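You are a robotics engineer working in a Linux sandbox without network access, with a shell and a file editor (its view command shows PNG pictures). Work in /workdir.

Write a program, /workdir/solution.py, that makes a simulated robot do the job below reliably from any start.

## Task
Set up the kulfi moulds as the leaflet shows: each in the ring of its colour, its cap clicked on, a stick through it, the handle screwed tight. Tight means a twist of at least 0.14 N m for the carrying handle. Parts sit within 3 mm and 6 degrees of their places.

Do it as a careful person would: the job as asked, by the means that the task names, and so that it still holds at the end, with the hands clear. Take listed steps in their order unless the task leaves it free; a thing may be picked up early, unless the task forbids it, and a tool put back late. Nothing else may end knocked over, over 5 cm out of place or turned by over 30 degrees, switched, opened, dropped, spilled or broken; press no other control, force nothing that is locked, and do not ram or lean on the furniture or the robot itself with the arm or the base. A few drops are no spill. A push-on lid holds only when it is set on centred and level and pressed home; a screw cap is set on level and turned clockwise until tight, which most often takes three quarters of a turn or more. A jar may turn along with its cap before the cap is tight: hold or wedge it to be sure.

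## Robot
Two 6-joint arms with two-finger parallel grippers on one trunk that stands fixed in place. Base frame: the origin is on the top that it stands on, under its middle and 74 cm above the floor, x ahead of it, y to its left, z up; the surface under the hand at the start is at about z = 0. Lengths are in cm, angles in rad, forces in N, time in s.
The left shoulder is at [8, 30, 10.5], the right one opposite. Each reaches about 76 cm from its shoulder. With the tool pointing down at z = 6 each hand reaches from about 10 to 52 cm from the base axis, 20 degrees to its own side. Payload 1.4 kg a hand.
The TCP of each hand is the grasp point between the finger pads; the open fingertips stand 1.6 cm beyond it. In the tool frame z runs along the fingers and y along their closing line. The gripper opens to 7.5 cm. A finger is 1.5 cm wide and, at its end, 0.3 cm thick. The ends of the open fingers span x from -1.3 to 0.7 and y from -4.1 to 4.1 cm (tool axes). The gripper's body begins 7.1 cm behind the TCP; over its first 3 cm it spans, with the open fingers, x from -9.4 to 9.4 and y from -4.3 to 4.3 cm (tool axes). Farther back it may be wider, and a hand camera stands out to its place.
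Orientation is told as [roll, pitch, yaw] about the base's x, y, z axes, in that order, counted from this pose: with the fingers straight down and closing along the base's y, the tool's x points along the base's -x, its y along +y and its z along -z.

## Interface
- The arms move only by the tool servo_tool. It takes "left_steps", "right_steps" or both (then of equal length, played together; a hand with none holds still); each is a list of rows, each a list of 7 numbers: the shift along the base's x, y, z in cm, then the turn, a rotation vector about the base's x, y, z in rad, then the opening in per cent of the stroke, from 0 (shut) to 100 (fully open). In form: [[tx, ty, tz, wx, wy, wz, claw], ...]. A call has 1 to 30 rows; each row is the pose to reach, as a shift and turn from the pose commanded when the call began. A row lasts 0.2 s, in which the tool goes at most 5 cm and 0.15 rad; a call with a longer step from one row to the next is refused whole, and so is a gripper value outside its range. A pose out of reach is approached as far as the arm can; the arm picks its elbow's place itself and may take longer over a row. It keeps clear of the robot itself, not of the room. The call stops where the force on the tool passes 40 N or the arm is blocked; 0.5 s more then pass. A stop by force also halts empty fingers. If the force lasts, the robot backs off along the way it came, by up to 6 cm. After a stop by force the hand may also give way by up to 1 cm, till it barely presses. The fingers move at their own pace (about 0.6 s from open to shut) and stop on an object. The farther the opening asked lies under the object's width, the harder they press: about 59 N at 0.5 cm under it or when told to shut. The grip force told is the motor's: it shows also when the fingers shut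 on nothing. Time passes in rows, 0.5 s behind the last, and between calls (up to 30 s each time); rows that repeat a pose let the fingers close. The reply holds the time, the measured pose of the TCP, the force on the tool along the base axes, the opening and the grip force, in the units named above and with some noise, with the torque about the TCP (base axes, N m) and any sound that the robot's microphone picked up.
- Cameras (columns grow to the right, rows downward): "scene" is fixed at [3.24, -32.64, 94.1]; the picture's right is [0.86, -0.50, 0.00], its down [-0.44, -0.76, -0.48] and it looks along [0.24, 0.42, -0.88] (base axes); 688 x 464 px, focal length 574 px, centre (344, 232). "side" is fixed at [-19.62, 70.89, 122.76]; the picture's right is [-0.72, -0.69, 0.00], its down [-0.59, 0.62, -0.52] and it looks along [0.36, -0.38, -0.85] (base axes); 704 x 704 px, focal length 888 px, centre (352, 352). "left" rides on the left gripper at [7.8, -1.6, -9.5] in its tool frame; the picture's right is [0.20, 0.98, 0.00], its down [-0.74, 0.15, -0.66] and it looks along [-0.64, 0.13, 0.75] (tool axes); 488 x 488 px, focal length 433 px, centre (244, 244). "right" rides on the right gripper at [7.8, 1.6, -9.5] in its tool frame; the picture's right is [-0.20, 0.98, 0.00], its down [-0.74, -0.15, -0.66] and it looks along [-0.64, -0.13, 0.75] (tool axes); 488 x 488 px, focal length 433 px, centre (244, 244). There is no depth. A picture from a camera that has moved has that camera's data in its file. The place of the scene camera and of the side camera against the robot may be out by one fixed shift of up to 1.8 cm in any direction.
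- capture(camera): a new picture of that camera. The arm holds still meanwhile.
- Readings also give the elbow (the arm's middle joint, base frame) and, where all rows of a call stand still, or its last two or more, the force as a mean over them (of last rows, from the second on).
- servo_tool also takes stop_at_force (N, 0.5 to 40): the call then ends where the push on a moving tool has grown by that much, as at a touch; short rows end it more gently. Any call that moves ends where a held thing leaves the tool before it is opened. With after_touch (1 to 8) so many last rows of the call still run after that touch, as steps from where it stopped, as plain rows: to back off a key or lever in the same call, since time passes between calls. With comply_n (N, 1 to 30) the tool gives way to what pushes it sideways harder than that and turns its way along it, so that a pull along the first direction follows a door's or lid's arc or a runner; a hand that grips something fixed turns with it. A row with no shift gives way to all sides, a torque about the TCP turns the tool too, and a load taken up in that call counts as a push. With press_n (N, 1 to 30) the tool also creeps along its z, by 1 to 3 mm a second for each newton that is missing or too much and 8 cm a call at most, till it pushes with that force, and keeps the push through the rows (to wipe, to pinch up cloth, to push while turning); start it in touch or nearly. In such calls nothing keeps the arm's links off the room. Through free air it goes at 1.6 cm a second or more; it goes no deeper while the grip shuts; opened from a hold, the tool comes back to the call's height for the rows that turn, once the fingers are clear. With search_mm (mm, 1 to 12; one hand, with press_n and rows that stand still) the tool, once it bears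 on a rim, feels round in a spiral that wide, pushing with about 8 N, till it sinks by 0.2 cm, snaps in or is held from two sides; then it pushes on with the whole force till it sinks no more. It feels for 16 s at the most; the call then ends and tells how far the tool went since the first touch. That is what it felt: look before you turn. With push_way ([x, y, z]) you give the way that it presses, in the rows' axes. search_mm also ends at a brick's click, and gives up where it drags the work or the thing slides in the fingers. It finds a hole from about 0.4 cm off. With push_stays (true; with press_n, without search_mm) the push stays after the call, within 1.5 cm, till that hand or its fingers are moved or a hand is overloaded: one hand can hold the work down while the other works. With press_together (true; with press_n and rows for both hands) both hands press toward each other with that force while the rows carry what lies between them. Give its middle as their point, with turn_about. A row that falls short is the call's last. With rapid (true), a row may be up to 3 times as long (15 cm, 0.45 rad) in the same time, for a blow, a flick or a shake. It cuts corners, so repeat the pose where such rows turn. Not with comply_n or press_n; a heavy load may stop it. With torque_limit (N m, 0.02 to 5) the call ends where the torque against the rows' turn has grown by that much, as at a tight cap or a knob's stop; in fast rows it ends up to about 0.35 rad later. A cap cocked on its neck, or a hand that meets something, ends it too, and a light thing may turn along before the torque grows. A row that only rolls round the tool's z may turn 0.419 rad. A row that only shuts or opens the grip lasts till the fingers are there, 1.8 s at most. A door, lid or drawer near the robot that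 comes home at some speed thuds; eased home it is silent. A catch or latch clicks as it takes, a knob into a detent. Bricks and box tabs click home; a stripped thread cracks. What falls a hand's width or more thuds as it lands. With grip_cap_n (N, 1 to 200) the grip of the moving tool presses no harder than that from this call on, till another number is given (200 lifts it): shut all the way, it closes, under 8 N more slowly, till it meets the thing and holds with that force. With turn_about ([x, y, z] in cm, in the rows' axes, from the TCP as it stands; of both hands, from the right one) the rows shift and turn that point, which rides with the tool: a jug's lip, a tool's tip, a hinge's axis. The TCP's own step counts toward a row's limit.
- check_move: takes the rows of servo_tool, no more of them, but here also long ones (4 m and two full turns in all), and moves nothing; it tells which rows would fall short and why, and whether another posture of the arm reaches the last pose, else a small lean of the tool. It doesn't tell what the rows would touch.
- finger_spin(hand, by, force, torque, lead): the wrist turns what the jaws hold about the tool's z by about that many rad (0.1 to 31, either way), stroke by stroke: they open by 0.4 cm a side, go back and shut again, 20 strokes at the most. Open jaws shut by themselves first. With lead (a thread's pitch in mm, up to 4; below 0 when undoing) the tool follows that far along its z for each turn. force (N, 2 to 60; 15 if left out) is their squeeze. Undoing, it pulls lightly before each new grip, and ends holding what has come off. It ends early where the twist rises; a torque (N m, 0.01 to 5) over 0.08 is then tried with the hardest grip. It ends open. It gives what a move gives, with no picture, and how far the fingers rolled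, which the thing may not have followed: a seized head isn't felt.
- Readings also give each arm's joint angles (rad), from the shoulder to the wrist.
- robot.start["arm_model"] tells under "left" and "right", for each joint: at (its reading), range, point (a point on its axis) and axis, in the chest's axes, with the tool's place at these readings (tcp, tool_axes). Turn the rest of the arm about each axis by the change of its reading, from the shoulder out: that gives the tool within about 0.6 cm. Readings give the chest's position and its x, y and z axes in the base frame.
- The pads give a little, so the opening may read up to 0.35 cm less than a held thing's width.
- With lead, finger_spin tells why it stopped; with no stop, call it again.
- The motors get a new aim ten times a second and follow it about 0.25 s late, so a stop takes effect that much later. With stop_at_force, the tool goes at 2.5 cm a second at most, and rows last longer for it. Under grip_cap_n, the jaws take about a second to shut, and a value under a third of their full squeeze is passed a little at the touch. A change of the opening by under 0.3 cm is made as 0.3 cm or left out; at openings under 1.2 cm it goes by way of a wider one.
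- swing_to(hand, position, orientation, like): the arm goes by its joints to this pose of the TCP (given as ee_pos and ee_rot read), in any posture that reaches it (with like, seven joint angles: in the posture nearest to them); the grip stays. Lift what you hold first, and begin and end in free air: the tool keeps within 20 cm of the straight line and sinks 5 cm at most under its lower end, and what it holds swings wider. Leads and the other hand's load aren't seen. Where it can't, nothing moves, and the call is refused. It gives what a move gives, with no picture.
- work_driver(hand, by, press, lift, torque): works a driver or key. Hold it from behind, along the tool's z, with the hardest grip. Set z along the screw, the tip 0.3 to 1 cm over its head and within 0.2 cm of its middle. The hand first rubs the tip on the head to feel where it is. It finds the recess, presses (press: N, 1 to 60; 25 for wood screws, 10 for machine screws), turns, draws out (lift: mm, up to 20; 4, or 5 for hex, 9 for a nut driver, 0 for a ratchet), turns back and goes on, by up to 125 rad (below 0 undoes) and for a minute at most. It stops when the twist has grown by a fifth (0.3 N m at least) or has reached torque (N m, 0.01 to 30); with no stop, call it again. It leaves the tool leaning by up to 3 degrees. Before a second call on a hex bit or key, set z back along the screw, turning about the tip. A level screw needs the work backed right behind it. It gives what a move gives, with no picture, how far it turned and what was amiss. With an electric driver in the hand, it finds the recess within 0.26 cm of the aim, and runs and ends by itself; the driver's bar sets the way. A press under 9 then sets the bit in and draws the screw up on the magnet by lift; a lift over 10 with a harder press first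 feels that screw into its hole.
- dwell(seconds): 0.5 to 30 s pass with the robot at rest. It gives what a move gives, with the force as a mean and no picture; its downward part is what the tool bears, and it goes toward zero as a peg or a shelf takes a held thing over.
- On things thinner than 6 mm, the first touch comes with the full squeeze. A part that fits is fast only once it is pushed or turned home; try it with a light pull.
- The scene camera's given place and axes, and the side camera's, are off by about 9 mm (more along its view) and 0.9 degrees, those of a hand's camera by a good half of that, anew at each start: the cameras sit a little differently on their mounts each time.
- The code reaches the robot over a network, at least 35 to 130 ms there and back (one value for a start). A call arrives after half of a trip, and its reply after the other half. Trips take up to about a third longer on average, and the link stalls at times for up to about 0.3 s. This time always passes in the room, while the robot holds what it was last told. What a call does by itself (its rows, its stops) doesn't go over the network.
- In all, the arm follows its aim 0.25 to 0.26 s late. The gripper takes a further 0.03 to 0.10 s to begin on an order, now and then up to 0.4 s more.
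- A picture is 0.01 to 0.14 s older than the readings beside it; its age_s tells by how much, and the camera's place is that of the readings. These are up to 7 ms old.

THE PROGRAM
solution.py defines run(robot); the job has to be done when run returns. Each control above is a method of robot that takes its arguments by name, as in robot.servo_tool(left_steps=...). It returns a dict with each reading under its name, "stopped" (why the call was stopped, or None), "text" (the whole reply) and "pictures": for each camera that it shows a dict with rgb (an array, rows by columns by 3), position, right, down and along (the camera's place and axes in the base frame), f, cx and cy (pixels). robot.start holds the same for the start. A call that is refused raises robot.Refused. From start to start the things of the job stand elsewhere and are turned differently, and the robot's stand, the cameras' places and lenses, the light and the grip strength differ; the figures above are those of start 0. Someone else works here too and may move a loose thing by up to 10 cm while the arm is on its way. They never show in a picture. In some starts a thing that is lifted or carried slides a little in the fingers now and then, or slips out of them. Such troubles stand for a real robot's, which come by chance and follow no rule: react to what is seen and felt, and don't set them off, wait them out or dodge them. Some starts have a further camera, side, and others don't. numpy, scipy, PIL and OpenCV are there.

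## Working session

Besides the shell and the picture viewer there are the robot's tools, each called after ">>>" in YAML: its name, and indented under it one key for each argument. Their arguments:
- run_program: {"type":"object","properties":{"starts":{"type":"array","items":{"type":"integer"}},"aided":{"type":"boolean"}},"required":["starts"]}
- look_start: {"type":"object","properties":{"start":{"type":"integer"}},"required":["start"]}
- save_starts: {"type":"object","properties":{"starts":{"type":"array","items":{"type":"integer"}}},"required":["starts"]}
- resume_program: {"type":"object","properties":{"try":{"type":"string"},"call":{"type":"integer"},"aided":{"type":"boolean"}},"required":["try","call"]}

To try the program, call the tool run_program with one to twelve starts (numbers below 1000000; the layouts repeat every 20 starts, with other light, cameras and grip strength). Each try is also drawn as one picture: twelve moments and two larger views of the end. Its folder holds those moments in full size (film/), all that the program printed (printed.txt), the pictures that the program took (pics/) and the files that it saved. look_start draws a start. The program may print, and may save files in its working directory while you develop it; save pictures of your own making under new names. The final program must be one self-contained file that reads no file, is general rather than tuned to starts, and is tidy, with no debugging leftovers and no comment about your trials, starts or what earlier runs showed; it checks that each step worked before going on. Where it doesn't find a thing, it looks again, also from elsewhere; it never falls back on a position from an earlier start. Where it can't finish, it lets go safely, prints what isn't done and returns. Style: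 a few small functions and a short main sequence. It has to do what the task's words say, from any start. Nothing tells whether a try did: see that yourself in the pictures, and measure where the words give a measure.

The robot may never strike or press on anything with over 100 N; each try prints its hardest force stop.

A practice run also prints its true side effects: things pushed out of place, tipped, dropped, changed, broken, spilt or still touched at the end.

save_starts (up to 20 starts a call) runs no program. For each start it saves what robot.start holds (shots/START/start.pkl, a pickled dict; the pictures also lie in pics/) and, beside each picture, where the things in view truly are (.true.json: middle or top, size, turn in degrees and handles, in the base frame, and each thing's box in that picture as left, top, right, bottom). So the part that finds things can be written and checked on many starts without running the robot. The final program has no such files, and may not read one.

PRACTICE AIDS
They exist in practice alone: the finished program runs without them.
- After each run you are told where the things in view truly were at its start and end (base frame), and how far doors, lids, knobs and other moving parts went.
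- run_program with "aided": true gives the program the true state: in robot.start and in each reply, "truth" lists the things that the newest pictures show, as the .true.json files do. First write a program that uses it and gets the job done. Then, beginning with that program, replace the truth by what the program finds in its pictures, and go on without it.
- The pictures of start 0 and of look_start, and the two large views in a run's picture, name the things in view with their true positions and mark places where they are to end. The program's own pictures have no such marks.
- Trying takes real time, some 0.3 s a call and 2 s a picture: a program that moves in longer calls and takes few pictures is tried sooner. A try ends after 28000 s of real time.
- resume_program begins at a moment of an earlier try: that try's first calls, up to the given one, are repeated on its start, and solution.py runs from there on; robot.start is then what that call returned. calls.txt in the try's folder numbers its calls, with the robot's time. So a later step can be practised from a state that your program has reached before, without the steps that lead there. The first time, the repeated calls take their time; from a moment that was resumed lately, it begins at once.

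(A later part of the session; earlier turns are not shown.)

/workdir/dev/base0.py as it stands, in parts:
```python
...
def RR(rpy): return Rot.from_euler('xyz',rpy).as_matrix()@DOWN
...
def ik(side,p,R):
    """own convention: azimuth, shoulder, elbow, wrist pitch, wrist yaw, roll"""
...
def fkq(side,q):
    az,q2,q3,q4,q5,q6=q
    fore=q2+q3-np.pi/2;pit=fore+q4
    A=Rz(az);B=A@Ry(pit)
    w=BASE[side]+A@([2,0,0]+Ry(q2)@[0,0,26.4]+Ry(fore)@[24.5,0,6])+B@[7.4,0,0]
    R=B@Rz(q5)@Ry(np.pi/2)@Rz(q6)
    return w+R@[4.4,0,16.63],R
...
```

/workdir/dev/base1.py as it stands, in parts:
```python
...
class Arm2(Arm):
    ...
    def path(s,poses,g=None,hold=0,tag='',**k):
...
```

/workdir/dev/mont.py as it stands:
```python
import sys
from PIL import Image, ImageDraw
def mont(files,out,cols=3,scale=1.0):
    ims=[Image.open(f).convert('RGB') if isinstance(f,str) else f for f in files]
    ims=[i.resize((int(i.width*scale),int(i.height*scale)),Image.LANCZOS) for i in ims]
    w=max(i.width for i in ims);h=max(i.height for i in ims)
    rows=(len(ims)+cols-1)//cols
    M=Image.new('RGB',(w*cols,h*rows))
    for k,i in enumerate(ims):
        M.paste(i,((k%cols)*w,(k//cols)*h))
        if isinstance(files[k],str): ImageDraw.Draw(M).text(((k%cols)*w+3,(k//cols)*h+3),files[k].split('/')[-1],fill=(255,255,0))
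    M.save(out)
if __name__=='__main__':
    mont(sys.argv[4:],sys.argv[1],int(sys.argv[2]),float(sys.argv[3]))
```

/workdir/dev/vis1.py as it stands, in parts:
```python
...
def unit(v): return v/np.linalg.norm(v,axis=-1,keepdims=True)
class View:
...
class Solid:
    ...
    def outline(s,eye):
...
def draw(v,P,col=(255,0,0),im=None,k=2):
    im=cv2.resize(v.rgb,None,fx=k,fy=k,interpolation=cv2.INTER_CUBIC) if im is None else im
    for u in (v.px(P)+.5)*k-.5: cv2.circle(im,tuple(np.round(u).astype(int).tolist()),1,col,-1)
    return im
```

```bash
cd /workdir; cat dev/e3.py; cat dev/vis1.py; cat dev/fing.py; cat dev/fing2.py
```

```text
def run(robot):
    robot=Proxy(robot)
    try: work(robot)
    finally: save()
def work(robot):
    L=Arm2(robot,'left')
    L.go([37,29,19],ori(0,D(20)))
    for m,h,k,h2 in(([29.4,38.2,0],10,4,-30),([42.9,55.9,0],35,0,-10)):
        m=np.array(m);R=ori(D(h),D(25))
        L.go(L.p*[1,1,0]+20*Z,ori(D(h),D(30)));L.go(m+17*Z,R);L.go(m+13*Z,R,g=85);L.snap(tag='over mould')
        L.go(m+8.4*Z,R,step=2);L.fine(m+8.4*Z,R,.15);L.snap(tag='at mould')
        L.grip(0,grip_cap_n=15);L.snap(tag='gripped')
        L.go(m+19.5*Z,R);R=ori(D(h2),D(25))
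        L.go(ring(k)+19.5*Z,R);L.go(ring(k)+14.5*Z,R);L.fine(ring(k)+14.5*Z,R);L.snap(tag='over ring');truth(robot,['yellow k','pink k'])
        L.go(ring(k)+9*Z,R,step=2)
        L.go(ring(k)+7*Z,R,step=1);L.snap(tag='in ring')
        L.grip(80);L.go(ring(k)+17*Z,R);truth(robot,['yellow k','pink k','stand'])
    c=np.array([21.7,-3.5,0]);R=ori(D(-60),D(10))
    L.go(c+16*Z,R);L.go(c+6.5*Z,R,g=90);L.snap(tag='over cap');L.go(c+2.8*Z,R,step=2);L.fine(c+2.8*Z,R,.12);L.snap(tag='at cap')
    L.grip(0,grip_cap_n=20);L.snap(tag='gripped cap');L.go(c+15*Z,R);R=ori(D(-10),D(10))
    L.go(ring(0)+15*Z,R);L.snap(tag='cap over');L.go(ring(0)+12.3*Z,R);L.fine(ring(0)+12.3*Z,R);L.snap(tag='cap over');L.snap('side');L.snap('scene');truth(robot,['pink'])
import numpy as np,cv2,pickle,copy
from scipy.spatial.transform import Rotation as Rot
np.set_printoptions(precision=3,suppress=True,linewidth=160)
UP=np.array([0,0,1.])
def rot(v): return cv2.Rodrigues(np.asarray(v,float))[0]
def unit(v): return v/np.linalg.norm(v,axis=-1,keepdims=True)
class View:
    def __init__(s,pic):
        s.p=np.array(pic['position'],float);s.R=Rot.from_matrix(np.array([pic['right'],pic['down'],pic['along']]).T).as_matrix()
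        s.f=pic['f'];s.c=np.array([pic['cx'],pic['cy']])-0.5;s.rgb=pic['rgb']
        s.im=cv2.GaussianBlur(np.sqrt(pic['rgb'].astype(np.float32)+4)*16,(0,0),.9)
        s.free=np.ones(s.rgb.shape[:2],np.float32)
    def px(s,P):
        q=(np.asarray(P)-s.p)@s.R;return s.c+s.f*q[...,:2]/np.maximum(q[...,2:],.5)
    def ray(s,uv): return unit(s.R@np.r_[(np.array(uv)-s.c)/s.f,1])
    def onz(s,uv,z):
        d=s.ray(uv);return s.p+d*(z-s.p[2])/d[2]
def sample(im,uv):
    sh=uv.shape[:-1];m=uv.reshape(-1,sh[-1],2).astype(np.float32)
    return cv2.remap(im,m,None,cv2.INTER_LINEAR).reshape(sh+im.shape[2:])
def find_edges(v,P,T,reach):
    uv=v.px(P);t=unit(v.px(P+.01*T)-uv+1e-12);n=t[:,::-1]*[1,-1]
    s=np.arange(-reach-1.5,reach+1.6,.5)
    line=uv[:,None]+n[:,None]*s[:,None]
    pr=sum(sample(v.im,line+k*t[:,None]) for k in(-1.5,0,1.5))/3
    g=np.linalg.norm(pr[:,4:]-pr[:,:-4],axis=2);s=s[2:-2]
    peak=(g[:,1:-1]>=g[:,:-2])&(g[:,1:-1]>g[:,2:])
    k=(peak*np.sqrt(g[:,1:-1])*np.exp(-.7*(s[1:-1]/reach)**2)).argmax(1)+1;i=np.arange(len(k))
    a,b,c=g[i,k-1],g[i,k],g[i,k+1]
    off=s[k]+.25*(a-c)/np.minimum(a-2*b+c,-1e-3)
    seen=sample(v.free,line[:,[0,line.shape[1]//2,-1]]).min(1)>.9
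    w=b**2/(b**2+36)*peak[i,k-1]*seen
    return uv+n*np.clip(off,-reach,reach)[:,None],n,w,seen
class Solid:
    def __init__(s,profile,circles,walls,gap=.35):
        s.r,s.h=np.array(profile,float).T;s.circles=circles;s.walls=walls;s.gap=gap
    def hides(s,P,eye):
        t=np.linspace(0,1,24)**1.5*(s.h[-1]+2*s.r.max())+.12
        Q=P[:,None]+unit(eye-P)[:,None]*t[:,None]
        return ((np.hypot(Q[...,0],Q[...,1])<np.interp(Q[...,2],s.h,s.r)-.03)&(Q[...,2]>.02)&(Q[...,2]<s.h[-1]-.02)).any(1)
    def outline(s,eye):
        P,T=[],[]
        for r,h in s.circles:
            a=np.linspace(0,2*np.pi,14+int(r*12),endpoint=False)
            P.append(np.c_[r*np.cos(a),r*np.sin(a),h+0*a]);T.append(np.c_[-np.sin(a),np.cos(a),0*a])
        for i in s.walls:
            k=(s.r[i+1]-s.r[i])/(s.h[i+1]-s.h[i]);c=(s.r[i]+k*(eye[2]-s.h[i]))/np.hypot(*eye[:2])
            if abs(c)<1:
                n=max(3,int((s.h[i+1]-s.h[i])/s.gap));h=np.linspace(s.h[i],s.h[i+1],n+2)[1:-1];r=s.r[i]+k*(h-s.h[i])
                for a in np.arctan2(eye[1],eye[0])+np.array([-1,1])*np.arccos(c):
                    P.append(np.c_[r*np.cos(a),r*np.sin(a),h]);T.append(np.tile([k*np.cos(a),k*np.sin(a),1],(n,1)))
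        P,T=np.concatenate(P),np.concatenate(T);s.keep=~s.hides(P,eye)
        return P,T
def gn(res,x,w,prior,steps=3,scale=1.):
    for _ in range(steps):
        r=res(x);J=np.array([(res(x+1e-4*e)-r)/1e-4 for e in np.eye(len(x))]).T
        W=w/(1+(r/scale)**2)/.5**2;H=J.T@(J*W[:,None])+np.diag(1/prior[1]**2)
        x=x-np.linalg.solve(H,J.T@(W*r)+(x-prior[0])/prior[1]**2)
    return x,r,H
def draw(v,P,col=(255,0,0),im=None,k=2):
    im=cv2.resize(v.rgb,None,fx=k,fy=k,interpolation=cv2.INTER_CUBIC) if im is None else im
    for u in (v.px(P)+.5)*k-.5: cv2.circle(im,tuple(np.round(u).astype(int).tolist()),1,col,-1)
    return im
import sys;sys.path.insert(0,'dev')
from vis1 import *
from base0 import RR
import glob
from mont import *
def mount(side):
    s=1 if side=='left' else -1
    al=unit(np.array([-.643,.133*s,.754]));r=unit(np.array([.2025*s,.979,0]));r=unit(r-al*(r@al))
    return np.array([7.8,-1.6*s,-9.5]),np.array([r,np.cross(al,r),al]).T
def toolview(pic,side,x=np.zeros(6)):
    v=View(pic);p,R=mount(side);v.p=p+x[:3];v.R=rot(x[3:])@R;return v
L=pickle.load(open('runs/003_start0/log.pkl','rb'))
v=toolview(L[0]['pic'],'left')
def tri(a,b,sg):
    d1,d2=v.ray(a),v.ray(b);o1=v.p-[0,sg*3.755,0];o2=v.p-[0,sg*1.145,0]
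    t=np.linalg.lstsq(np.c_[d1,-d2],o2-o1,rcond=None)[0];return (o1+d1*t[0]+o2+d2*t[1])/2
if __name__=='__main__':
  for n,a,b,sg in[('tip in',(363,211),(281,196.5),1),('tip out',(370,212),(289,198),1),('knee',(408,275),(316,263),1),('far knee',(350,238),(272,222),1),('slot',(456,434),(326,420),1),('farbottom',(330,470),(246,458),1),('Ltipin',(113,166),(202,182),-1),('Ltipout',(105,165),(195,180),-1),('Lknee',(55,222),(165,240),-1)]: print(n,tri(a,b,sg))
  for uv in[(25,388),(8,432),(410,400),(425,430)]:
    d=v.ray(uv);print(uv,v.p+d*(.8-v.p[0])/d[0])
import sys;sys.path.insert(0,'dev')
from fing import *
from scipy.optimize import least_squares
def model(g,w,eye):
    xn,zt,yt,yk,zk,yb,xf,zf,xr,y0=g
    segs=[((xn,y0,zt),(xn,yt,zt),2),((xn,yt,zt),(xn,yk,zk),8),((xn,yk,zk),(xn,yb,-5),12),((xn,y0,zt),(xf,y0,zf),4),((xf,y0,zf),(xr,y0,-4),16)]
    P,T=[],[]
    for sg in(1,-1):
        for j,(a,b,n) in enumerate(segs):
            if j>2 and sg*eye[1]>w/2-.8: continue
            a=(np.array(a)+[0,w/2,0])*[1,sg,1];b=(np.array(b)+[0,w/2,0])*[1,sg,1]
            t=np.linspace(0,1,n+2)[1:-1,None];P.append(a+(b-a)*t);T.append(np.tile(unit(b-a),(n,1)))
    return np.concatenate(P),np.concatenate(T)
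g=np.array([.7,1.45,.25,.8,-1.2,3.1,-.3,1.3,-5.1,0])
G=[]
for s in range(20):
    if s==10: continue
    st=pickle.load(open(f'shots/{s}/start.pkl','rb'))
    for side in('left','right'):
        pics=[(st['pictures'][side],7.51)]
        if s==0: pics+=[(L[i]['pic'],L[i]['read'][side+'_grip_width']) for i in((1,2,5,13) if side=='left' else (21,22,23,34))]
        G.append(dict(s=s,side=side,pics=pics,x=np.zeros(6)))
for a in G:
    a['v']=[toolview(p,a['side']) for p,w in a['pics']]
    v=a['v'][0];p0=v.p.copy();P,T=model(g,7.51,p0)
    lum=cv2.GaussianBlur(np.log(v.rgb.max(2)+12.).astype(np.float32),(0,0),1.5)
    best=(-9,)
    for dx in np.arange(-1.5,1.6,.15):
      for dy in np.arange(-1.5,1.6,.15):
        for dz in np.arange(-1.2,1.3,.3):
          v.p=p0+[dx,dy,dz];uv=v.px(P);t=unit(v.px(P+.01*T)-uv);n=t[:,::-1]*[1,-1];n[len(n)//2:]*=-1;n[(np.arange(len(n))%42)>=22]*=-1
          ok=(uv>5).all(1)&(uv<482).all(1)
          sc=(np.tanh((sample(lum,uv+4*n)-sample(lum,uv-4*n))*2)*ok).sum()/len(ok)
          if abs(sc)>best[0]: best=(abs(sc),dx,dy,dz,sc)
    a['x'][:3]=best[1:4];a['sc']=best[4]
def setv(v,side,x): p,R=mount(side);v.p=p+x[:3];v.R=rot(x[3:])@R
sig=np.array([.5,.5,.5,.009,.009,.009])
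for reach in(6,4,3,2,2):
    for a in G:
        a['E']=[]
        for v,(p,w) in zip(a['v'],a['pics']):
            setv(v,a['side'],a['x']);a['E'].append(find_edges(v,*model(g,w,mount(a['side'])[0]),reach))
    def res1(a,x,g):
        out=[]
        for v,(p,w),(e,n,wt,seen) in zip(a['v'],a['pics'],a['E']):
            setv(v,a['side'],x);out.append(((v.px(model(g,w,mount(a['side'])[0])[0])-e)*n).sum(1)*np.sqrt(wt)/.5)
        return np.concatenate(out+[x/sig])
    for it in range(3):
        N=10+6*len(G);H=np.zeros((N,N));b=np.zeros(N)
        for k,a in enumerate(G):
            z=np.r_[g,a['x']];f=lambda z:res1(a,z[10:],z[:10]);r=f(z);J=np.array([(f(z+1e-4*e)-r)/1e-4 for e in np.eye(16)]).T
            W=1/(1+(r/2)**2);W[-6:]=1;ix=np.r_[0:10,10+6*k:16+6*k];H[np.ix_(ix,ix)]+=J.T@(J*W[:,None]);b[ix]+=J.T@(W*r)
        d=-np.linalg.solve(H+np.eye(N)*.5,b);g=g+d[:10]
        for k,a in enumerate(G): a['x']=a['x']+d[10+6*k:16+6*k]
    print(g)
print('sd',np.sqrt(np.diag(np.linalg.inv(H)))[:16])
for a in G[:14]: print(a['s'],a['side'],round(a['sc'],2),a['x'][:3],np.degrees(a['x'][3:]),np.median(abs(res1(a,a['x'],g))).round(2))
X=np.array([a['x'] for a in G]);print('std',X.std(0),'sc',np.sort([abs(a['sc']) for a in G])[:5],np.sort([np.median(abs(res1(a,a['x'],g))) for a in G])[-5:])
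```

View /workdir/start0/pics/000_scene.png

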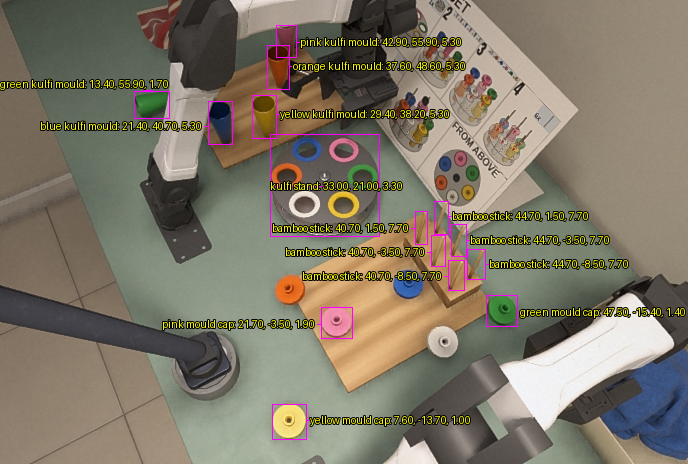

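View /workdir/start0/pics/000_side.png

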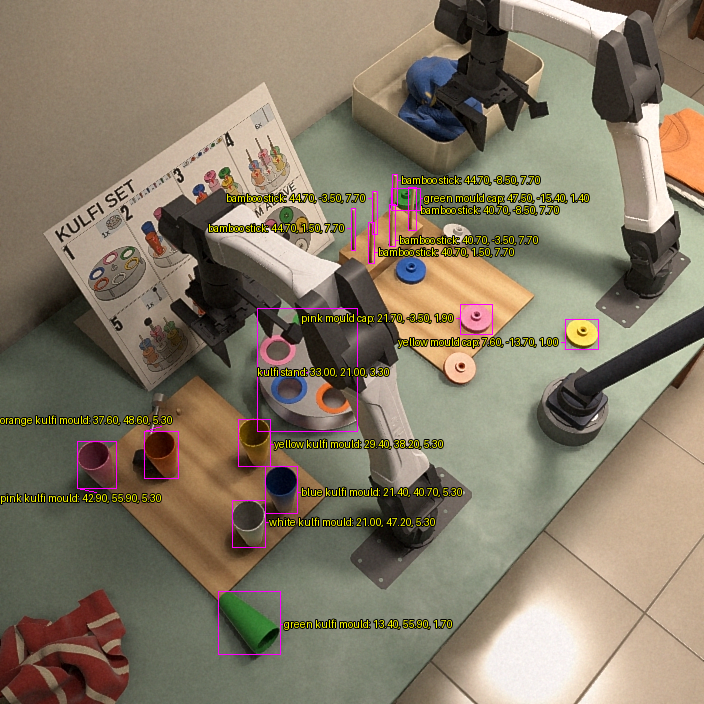

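```bash
cd /workdir; cat dev/lm.py dev/mont.py dev/cal1.py dev/vis0.py; python3 dev/lm.py 006_start0 "[0,1,2,3,4,10,11,12,13,14,15,16]" 4 0.8; cat runs/006_start0/printed.txt | cut -c1-200 | tail -60; ls runs/006_start0
```

```text
import pickle,sys
from mont import *
L=pickle.load(open(f'runs/{sys.argv[1]}/log.pkl','rb'))
ims=[]
for i in eval(sys.argv[2]):
    im=Image.fromarray(L[i]['pic']['rgb']);ImageDraw.Draw(im).text((3,3),f"{i} {L[i]['tag']}",fill=(255,255,0));ims.append(im)
mont(ims,'v/m.png',int(sys.argv[3]) if len(sys.argv)>3 else 4,float(sys.argv[4]) if len(sys.argv)>4 else .75)
import sys
from PIL import Image, ImageDraw
def mont(files,out,cols=3,scale=1.0):
    ims=[Image.open(f).convert('RGB') if isinstance(f,str) else f for f in files]
    ims=[i.resize((int(i.width*scale),int(i.height*scale)),Image.LANCZOS) for i in ims]
    w=max(i.width for i in ims);h=max(i.height for i in ims)
    rows=(len(ims)+cols-1)//cols
    M=Image.new('RGB',(w*cols,h*rows))
    for k,i in enumerate(ims):
        M.paste(i,((k%cols)*w,(k//cols)*h))
        if isinstance(files[k],str): ImageDraw.Draw(M).text(((k%cols)*w+3,(k//cols)*h+3),files[k].split('/')[-1],fill=(255,255,0))
    M.save(out)
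if __name__=='__main__':
    mont(sys.argv[4:],sys.argv[1],int(sys.argv[2]),float(sys.argv[3]))
import sys;sys.path.insert(0,'dev')
from vis0 import *
from base0 import RR
L=pickle.load(open('runs/003_start0/log.pkl','rb'))
c=Cam(L[19]['pic'])
hsv=cv2.cvtColor(c.rgb,cv2.COLOR_RGB2HSV)
def blobs(c):
    hsv=cv2.cvtColor(cv2.GaussianBlur(c.rgb,(0,0),1),cv2.COLOR_RGB2HSV).astype(int);H,S,V=hsv[...,0],hsv[...,1],hsv[...,2]
    M={'pink':((H>160)&(S>60)),'blue':((H>100)&(H<120)&(S>110)),'orange':((H>5)&(H<15)&(S>180)),'yellow':((H>19)&(H<32)&(S>130)),'green':((H>50)&(H<75)&(S>110))}
    return {k:(m&(V>50)).astype(np.float32) for k,m in M.items()}
names=['pink','blue','orange','white','yellow','green']
def rings(g,n=40):
    Rc,ro,z=g
    return [circ([33+Rc*np.cos(a),21+Rc*np.sin(a),z],ro,n) for a in np.radians(30+60*np.arange(6))]
from scipy.optimize import minimize
g=np.array([7.0,2.75,4.8])
ids=[*range(5,19),*range(26,32),36,19,20]
X={}
for i in ids:
    c=Cam(L[i]['pic']);B=blobs(c)
    Bs={k:cv2.GaussianBlur(m,(0,0),4 if i not in(19,20) else 1.5) for k,m in B.items()}
    def sc(x):
        cc=c.moved(x);return -sum(map_coordinates(Bs[k],cc.px(r).T[::-1],order=1).mean() for k,r in zip(names,rings(g-[0,.3,0])) if k in Bs)
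    best=min(((sc(np.r_[0,0,0,c.R@[a,b,0]]),a,b) for a in np.arange(-.15,.15,.012) for b in np.arange(-.15,.15,.012)))
    S=np.array([1,1,1,.05,.05,.05])
    x=minimize(lambda x:sc(x*S)+.01*x[:3]@x[:3],np.r_[0,0,0,c.R@[best[1],best[2],0]]/S,method='Powell').x*S
    X[i]=x
C={i:Cam(L[i]['pic']) for i in ids}
for rng in(7,5,3,2.5,2):
    obs={i:[edges(C[i].moved(X[i]),r,rng if i not in(19,20) else min(rng,2.5)) for r in rings(g)] for i in ids}
    def res1(i,x,g):
        cc=C[i].moved(x);return np.concatenate([(((cc.px(r)-e)*n).sum(1))[ok] for r,(e,n,ok) in zip(rings(g),obs[i])]+[x[:3]*.1])
    def res(v): return np.concatenate([res1(i,v[1+6*k:7+6*k],[g[0],v[0],g[2]]) for k,i in enumerate(ids)])
    r=least_squares(res,np.r_[g[1],np.concatenate([X[i] for i in ids])],loss='cauchy',f_scale=.5,max_nfev=8,x_scale='jac')
    g[1]=r.x[0];X={i:r.x[1+6*k:7+6*k] for k,i in enumerate(ids)};print(g)
out=[]
for i in ids:
    c=C[i];cc=c.moved(X[i]);rr=res1(i,X[i],g);side=L[i]['cam']
    s=f"{i:2d} {side:5s} {L[i]['tag']:7s} n={len(rr)} med={np.median(abs(rr)):.2f} dpos {X[i][:3]} drot {np.degrees(X[i][3:]).round(1)}"
    if side in('left','right'):
        rd=L[i]['read'];p=np.array(rd[side+'_ee_pos']);R=RR(rd[side+'_ee_rot'])
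        p2=cc.p+Rot.from_rotvec(X[i][3:]).as_matrix()@(p-c.p)
        s+=f" dTCP {(p2-p).round(2)} rot_tool {np.degrees(R.T@X[i][3:]).round(1)}"
    print(s)
    im=c.rgb.copy()
    for r in rings(g):
        for u in cc.px(r): cv2.circle(im,tuple(np.round(u).astype(int)),1,(255,0,0),-1)
    out.append(im)
pickle.dump((g,X),open('/tmp/cal.pkl','wb'))
from mont import *
mont([Image.fromarray(o) for o in out[:21:2]],'v/m.png',4,.7)
import numpy as np,cv2,pickle
from scipy.spatial.transform import Rotation as Rot
from scipy.optimize import least_squares
from scipy.ndimage import map_coordinates
np.set_printoptions(precision=3,suppress=True,linewidth=160)
class Cam:
    def __init__(s,pic):
        s.p=np.array(pic['position'],float);M=np.array([pic['right'],pic['down'],pic['along']]).T
        s.R=Rot.from_matrix(M).as_matrix();s.f=pic['f'];s.c=np.array([pic['cx'],pic['cy']])-0.5;s.rgb=pic['rgb']
        s.im=cv2.GaussianBlur(pic['rgb'].astype(np.float32),(0,0),.8)
    def moved(s,x):
        import copy
        c=copy.copy(s);c.p=s.p+x[:3];c.R=Rot.from_rotvec(x[3:6]).as_matrix()@s.R;return c
    def px(s,P):
        q=(np.asarray(P)-s.p)@s.R;return s.c+s.f*q[...,:2]/q[...,2:]
    def ray(s,uv):
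        d=s.R@np.r_[(np.array(uv)-s.c)/s.f,1];return d/np.linalg.norm(d)
    def onz(s,uv,z):
        d=s.ray(uv);return s.p+d*(z-s.p[2])/d[2]
    def samp(s,uv):
        return cv2.remap(s.im,uv[...,0].astype(np.float32),uv[...,1].astype(np.float32),cv2.INTER_LINEAR,borderMode=cv2.BORDER_REPLICATE)
def circ(c,r,n=40):
    a=np.arange(n)*2*np.pi/n
    return np.array(c)+r*np.c_[np.cos(a),np.sin(a),0*a]
def edges(cam,P,rng):
    uv=cam.px(P);t=np.roll(uv,-1,0)-np.roll(uv,1,0);t/=np.linalg.norm(t,axis=1)[:,None];n=np.c_[t[:,1],-t[:,0]]
    if ((uv-uv.mean(0))*n).sum()<0:n=-n
    s=np.arange(-rng,rng+.01,.25)
    pr=cam.samp(uv[:,None]+n[:,None]*s[None,:,None])
    g=np.linalg.norm(pr[:,4:]-pr[:,:-4],axis=2);s=s[2:-2]
    k=np.clip((g*np.exp(-.5*(s/rng)**2)).argmax(1),1,len(s)-2);i=np.arange(len(k))
    a,b,c=g[i,k-1],g[i,k],g[i,k+1];off=np.clip(.5*(a-c)/np.minimum(a-2*b+c,-1e-6),-1,1)*.25
    h,w=cam.im.shape[:2]
    dark=pr.max(2).min(1)<45
    ok=(b>5)&(uv>rng).all(1)&(uv[:,0]<w-rng)&(uv[:,1]<h-rng)&~dark
    return uv+n*(s[k]+off)[:,None],n,ok
40.2 left fine p [39.413 24.472 14.626] F [ 2.6 -1.1  1.2] T [0.03 0.07 0.04] w 4.06 13.7   (2.8s)
      err [ 0.35 -0.03  0.13] [-0.1 -1.2 -0.1]
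41.0 left fine p [39.353 24.443 14.654] F [-2.6 -0.6 -2.6] T [ 0.03 -0.05 -0.03] w 4.06 13.8   (3.0s)
      err [ 0.29 -0.06  0.15] [-0.1 -1.  -0. ]
41.7 left fine p [39.125 24.47  14.618] F [-1.6  0.2 -1.6] T [ 0.06 -0.04 -0.01] w 4.06 13.3   (2.8s)
      err [ 0.06 -0.03  0.12] [-0.1 -0.5 -0. ]
42.5 left fine p [38.996 24.464 14.642] F [-2.5 -0.6 -2.5] T [ 0.03 -0.03  0.05] w 4.06 14.0   (2.8s)
      err [-0.07 -0.04  0.14] [-0.2 -0.1 -0.1]
   snap 8 left over ring (0.8s)
      TRUTH yellow kulfi mould [39.9, 15.0, 1.7] 83 [-1.7, 5.1]
      TRUTH pink kulfi mould [39.6, 24.3, 12.2] 5 [7.6, 16.8]
43.7 left  p [38.633 24.568  8.815] F [0.5 0.5 1.2] T [-0.03  0.06 -0.09] w 4.06 14.2   (4.1s)
      err [-0.43  0.07 -0.18] [0.2 0.9 0.3]
44.8 left  p [39.153 24.493  7.135] F [-0.8  0.4  1.2] T [0.03 0.05 0.03] w 4.06 13.2   (4.0s)
      err [ 0.09 -0.01  0.13] [-0.1 -0.3  0.2]
   snap 9 left in ring (0.8s)
45.9 left grip p [39.44  24.424  7.172] F [-0.2 -0.2  0.6] T [0.   0.05 0.05] w 5.97 0.1   (2.7s)
47.0 left  p [39.856 24.306 17.281] F [-0.4 -0.2 -1.7] T [-0.02 -0.09  0.03] w 5.97 0.0   (2.5s)
      err [ 0.79 -0.19  0.28] [-0.3 -1.7 -0.2]
      TRUTH kulfi stand [27.3, 21.7, 3.3] 0 [0.0, 6.6]
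      TRUTH yellow kulfi mould [39.9, 15.0, 1.7] 83 [-1.7, 5.1]
      TRUTH pink kulfi mould [40.1, 24.0, 4.4] 0 [0.0, 8.8]
49.4 left  p [20.962 -3.884 16.016] F [-1.8  3.  -1.4] T [ 0.02 -0.08  0.05] w 5.97 0.1   (4.4s)
      err [-0.74 -0.38  0.02] [ 0.4  0.4 -0.2]
50.6 left  p [20.865 -2.186  5.494] F [ 1.5 -2.3  0.4] T [0.07 0.01 0.  ] w 6.76 0.1   (2.3s)
      err [-0.84  1.31 -1.01] [ 4.   1.9 -0.1]
   snap 10 left over cap (0.8s)
51.6 left  p [21.794 -3.751  3.211] F [-0.1 -1.7  1.5] T [0.04 0.06 0.03] w 6.76 0.0   (1.9s)
      err [ 0.09 -0.25  0.41] [-0.9 -0.4  0. ]
52.4 left fine p [21.91  -3.885  3.177] F [-0.6  0.2  0.7] T [-0.07  0.01  0.03] w 6.76 0.0   (1.6s)
      err [ 0.21 -0.39  0.38] [-1.2 -0.7 -0.1]
53.2 left fine p [21.777 -3.62   2.921] F [ 0.  -0.3  2.3] T [-0.04  0.07 -0.02] w 6.79 0.4   (2.1s)
      err [ 0.08 -0.12  0.12] [-0.6 -0.3  0.1]
53.9 left fine p [21.747 -3.661  2.94 ] F [-3.   3.6  0. ] T [-0.04  0.03 -0.03] w 6.76 0.4   (3.0s)
      err [ 0.05 -0.16  0.14] [-0.4 -0.2 -0.1]
54.7 left fine p [21.788 -3.632  2.931] F [-1.   0.   3.2] T [ 0.01  0.04 -0.02] w 6.79 0.5   (3.1s)
      err [ 0.09 -0.13  0.13] [-0.2 -0.2  0.1]
   snap 11 left at cap (0.7s)
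56.9 left grip p [21.689 -3.579  2.924] F [-0.9  0.9  1.8] T [-0.04  0.01  0.01] w 4.81 15.8   (8.0s)
   snap 12 left gripped cap (0.7s)
58.3 left  p [22.182 -3.91  14.352] F [-0.3  1.7 -0.7] T [-0.04 -0.01  0.01] w 4.81 16.0   (4.5s)
      err [ 0.48 -0.41 -0.65] [-0.5 -1.  -0.1]
60.7 left  p [38.894 25.566 15.086] F [-3.4 -0.5 -1.6] T [-0.02 -0.04  0.06] w 4.81 16.3   (8.0s)
      err [-0.17  1.07  0.09] [0.7 1.2 0.4]
   snap 13 left cap over (0.9s)
61.5 left  p [38.25  24.614 12.008] F [ 1.4 -1.   0.1] T [ 0.03 -0.03 -0.02] w 4.81 17.1   (2.3s)
      err [-0.81  0.11 -0.29] [ 0.3  2.8 -0.5]
62.3 left fine p [39.605 24.341 11.993] F [1.5 0.  0.6] T [ 0.    0.04 -0.05] w 4.81 15.7   (2.2s)
      err [ 0.54 -0.16 -0.31] [-0.1 -0.5 -0.2]
63.2 left fine p [39.486 24.505 12.505] F [ 3.2 -0.8  0.5] T [-0.03 -0.02 -0.01] w 4.81 15.4   (2.8s)
      err [0.42 0.01 0.21] [ 0.2 -1.1  0.5]
64.0 left fine p [39.156 24.495 12.473] F [ 1.  -0.4  0.5] T [-0.01 -0.09  0.03] w 4.81 15.9   (2.3s)
      err [ 0.09 -0.    0.17] [-0.1 -0.3  0.2]
64.7 left fine p [39.125 24.406 12.442] F [ 0.  -0.6  0.8] T [ 0.03 -0.04  0.02] w 4.81 16.4   (2.4s)
      err [ 0.06 -0.09  0.14] [-0.1 -0.2 -0.1]
   snap 14 left cap over (0.7s)
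   snap 15 side  (1.0s)
   snap 16 scene  (0.8s)
      TRUTH pink kulfi mould [40.1, 24.0, 4.4] 0 [0.0, 8.8]
      TRUTH pink mould cap [38.0, 25.1, 11.8] 1 [10.7, 12.8]
calls.pkl
calls.txt
film
film.png
log.pkl
pics
printed.txt
solution.py
```

View /workdir/v/m.png

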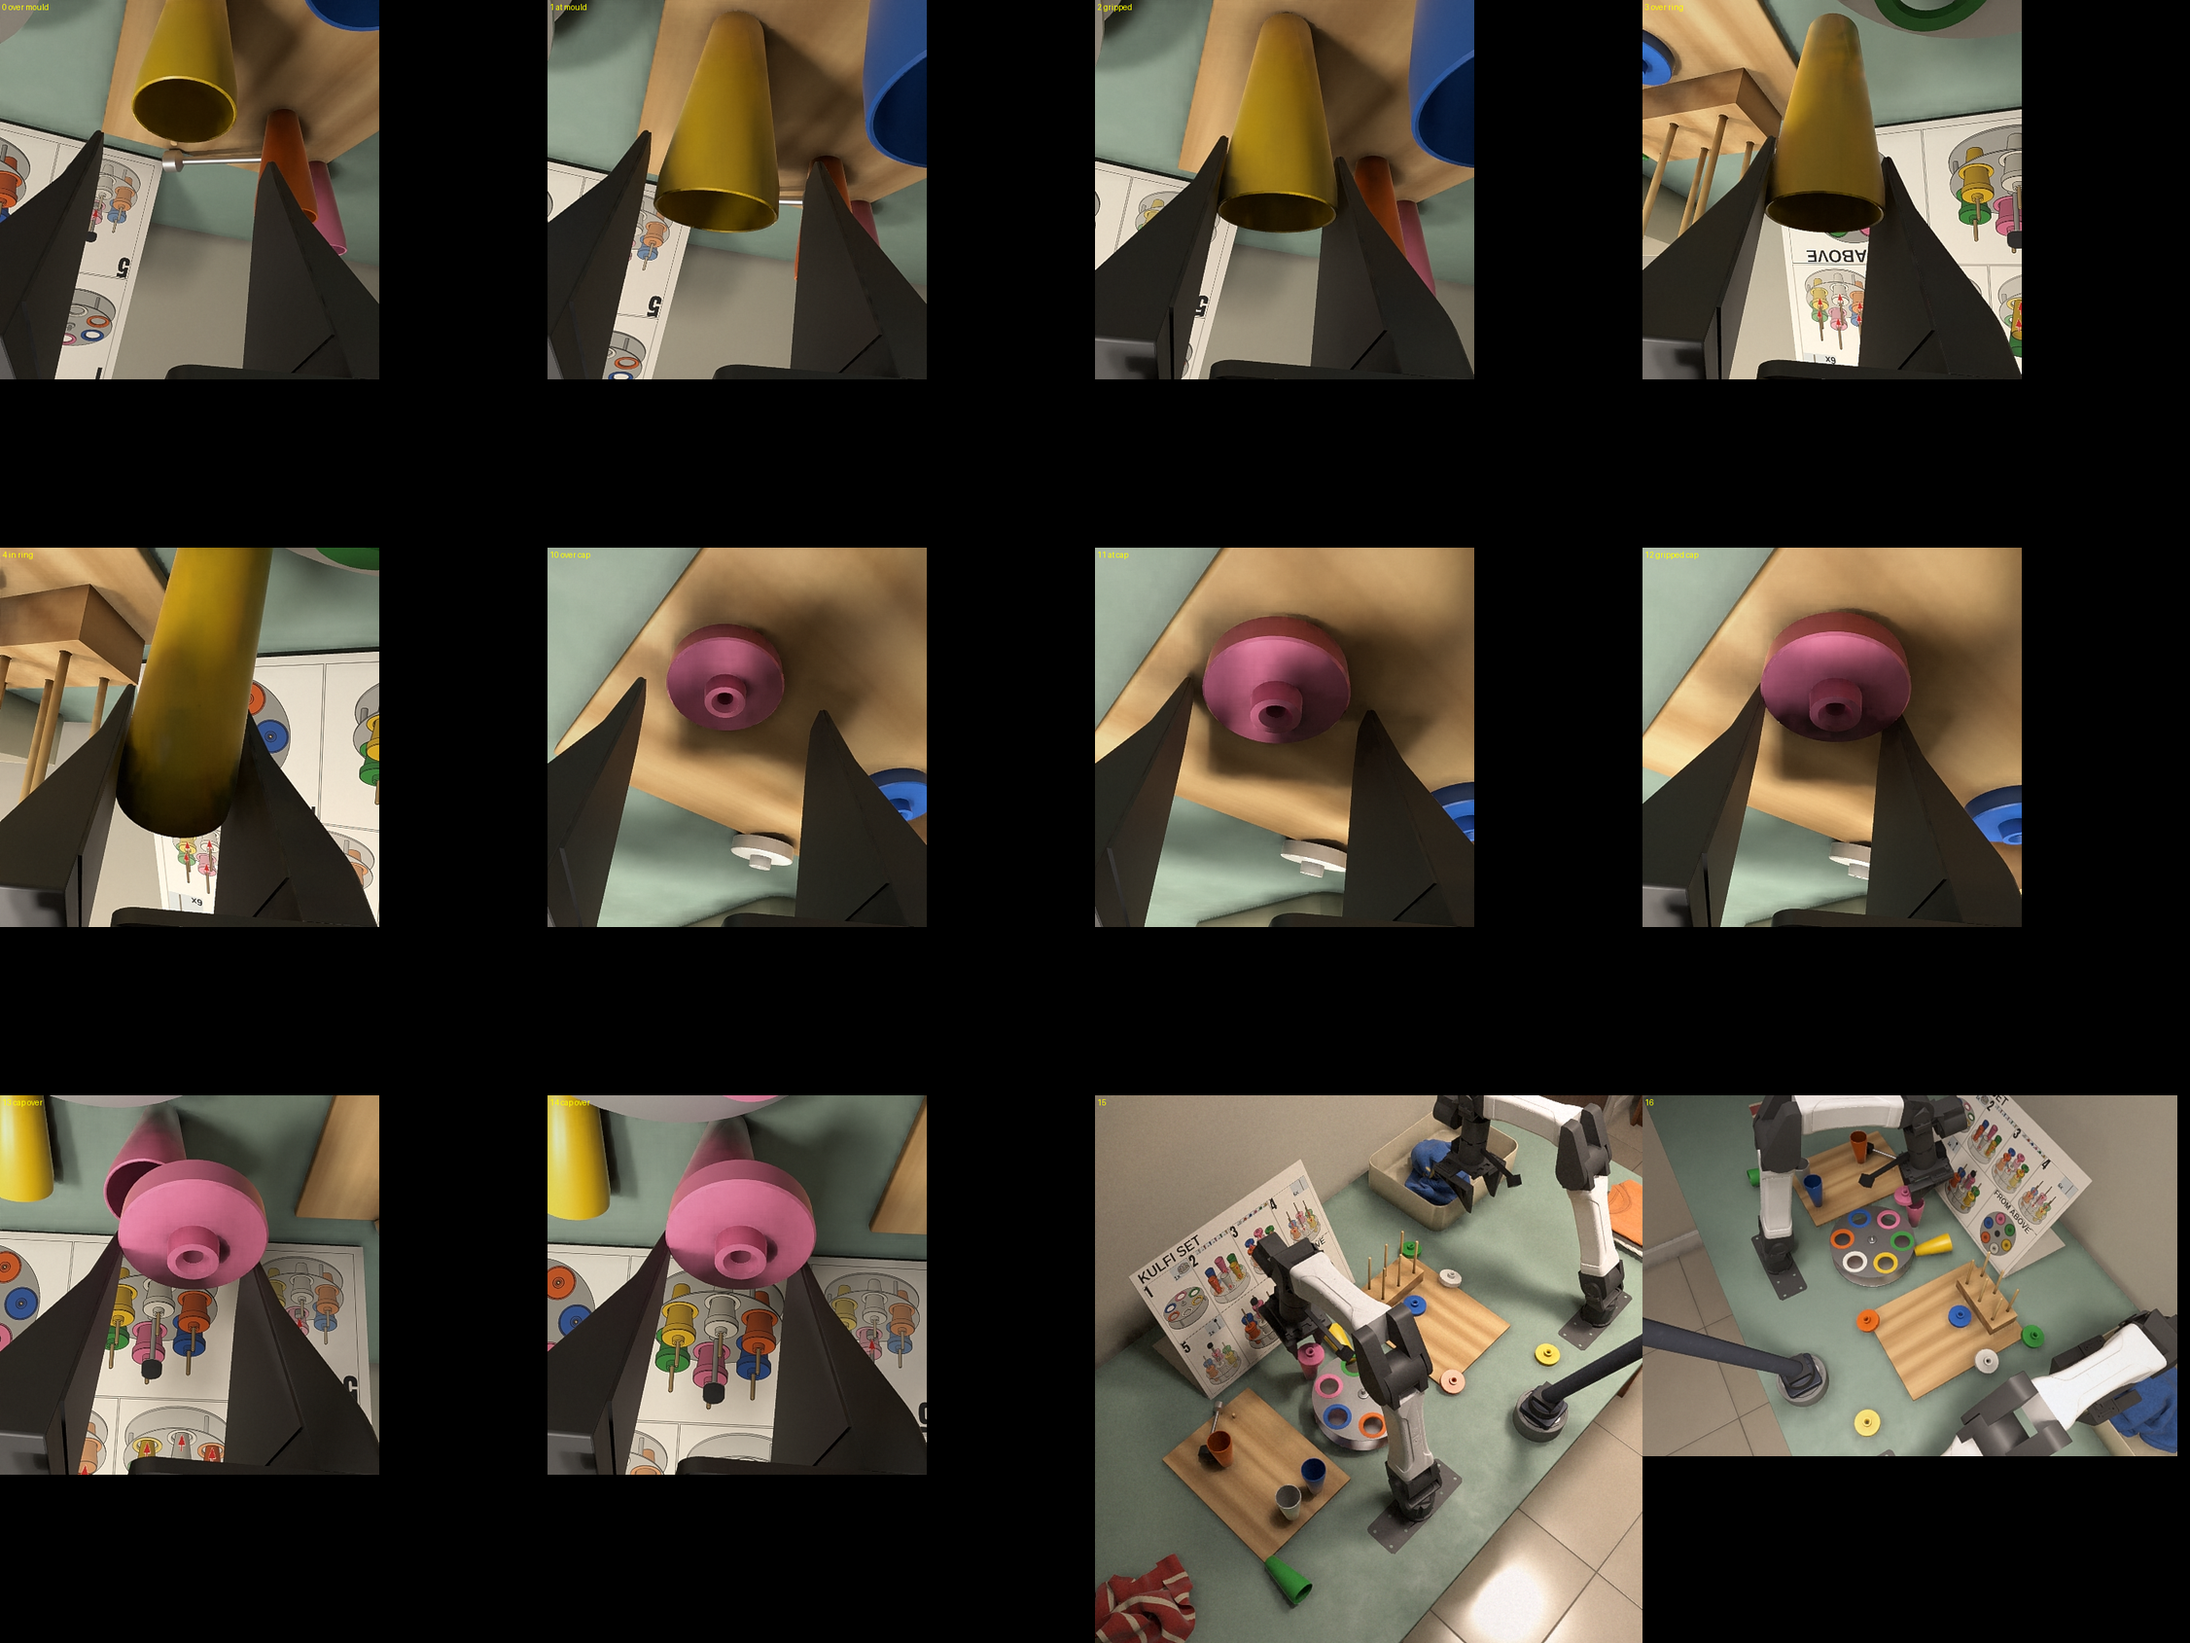

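```bash
cd /workdir; cat > dev/t1.py <<'E'
import sys;sys.path.insert(0,'dev')
from vis1 import *
from base0 import RR,ik,fkq
from mont import *
from scipy.optimize import least_squares
def mount(side):
    s=1 if side=='left' else -1
    al=unit(np.array([-.643,.133*s,.754]));r=unit(np.array([.2025*s,.979,0]));r=unit(r-al*(r@al))
    return np.array([7.8,-1.6*s,-9.5]),np.array([r,np.cross(al,r),al]).T
L=pickle.load(open('runs/006_start0/log.pkl','rb'))
off=np.radians([-1.803,-1.236,1.414,-1.545,2.09,1.643])
ims=[]
for i,c in((10,[21.7,-3.5,.9]),(11,[21.7,-3.5,.9]),(12,[21.7,-3.5,.9]),(13,None),(14,[38,25.1,10.8])):
    rd=L[i]['read'];p=np.array(rd['left_ee_pos']);R=RR(rd['left_ee_rot'])
    v=View(L[i]['pic'])
    mp,mR=R.T@(v.p-p),R.T@v.R
    q=ik('left',p,R);pt,Rt=fkq('left',q+off)
    print(i,'given mount',mp,np.degrees(Rot.from_matrix(mR@mount('left')[1].T).as_rotvec()),'tcp',pt,'q',q)
    v.p=pt+Rt@(mount('left')[0]+[-.16,.21,.12]);v.R=Rt@mount('left')[1]
    S=Solid([(2.52,0),(2.52,1.1),(2.35,1.2),(.8,1.2),(.8,1.95)],[(2.52,0),(2.52,1.1),(.8,1.95),(.55,1.95)],[0,3])
    if c is None: c=pt-[0,0,1.9]
    P,T=S.outline(v.p-c)
    im=draw(v,P[S.keep]+c);ims.append(Image.fromarray(im))
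mont(ims,'v/m.png',3,.7)
E
python3 dev/t1.py
```

```text
10 given mount [ 7.556 -1.517 -9.249] [ 0.115 -0.742  0.113] tcp [20.865 -2.186  5.494] q [-1.103  0.44   1.559  1.07  -0.023 -0.112]
11 given mount [ 7.769 -1.507 -9.455] [0.033 0.003 0.037] tcp [21.788 -3.632  2.931] q [-1.098  0.451  1.644  0.891 -0.021 -0.11 ]
12 given mount [ 7.791 -1.489 -9.427] [-0.033  0.031  0.084] tcp [21.689 -3.579  2.924] q [-1.097  0.452  1.643  0.896 -0.027 -0.111]
13 given mount [ 7.709 -1.545 -9.456] [-0.012  0.085 -0.011] tcp [38.894 25.566 15.086] q [-0.108  0.287  1.38   1.346 -0.033 -0.   ]
14 given mount [ 7.709 -1.558 -9.458] [0.005 0.01  0.03 ] tcp [39.125 24.406 12.442] q [-0.136  0.268  1.509  1.209 -0.039 -0.021]
```

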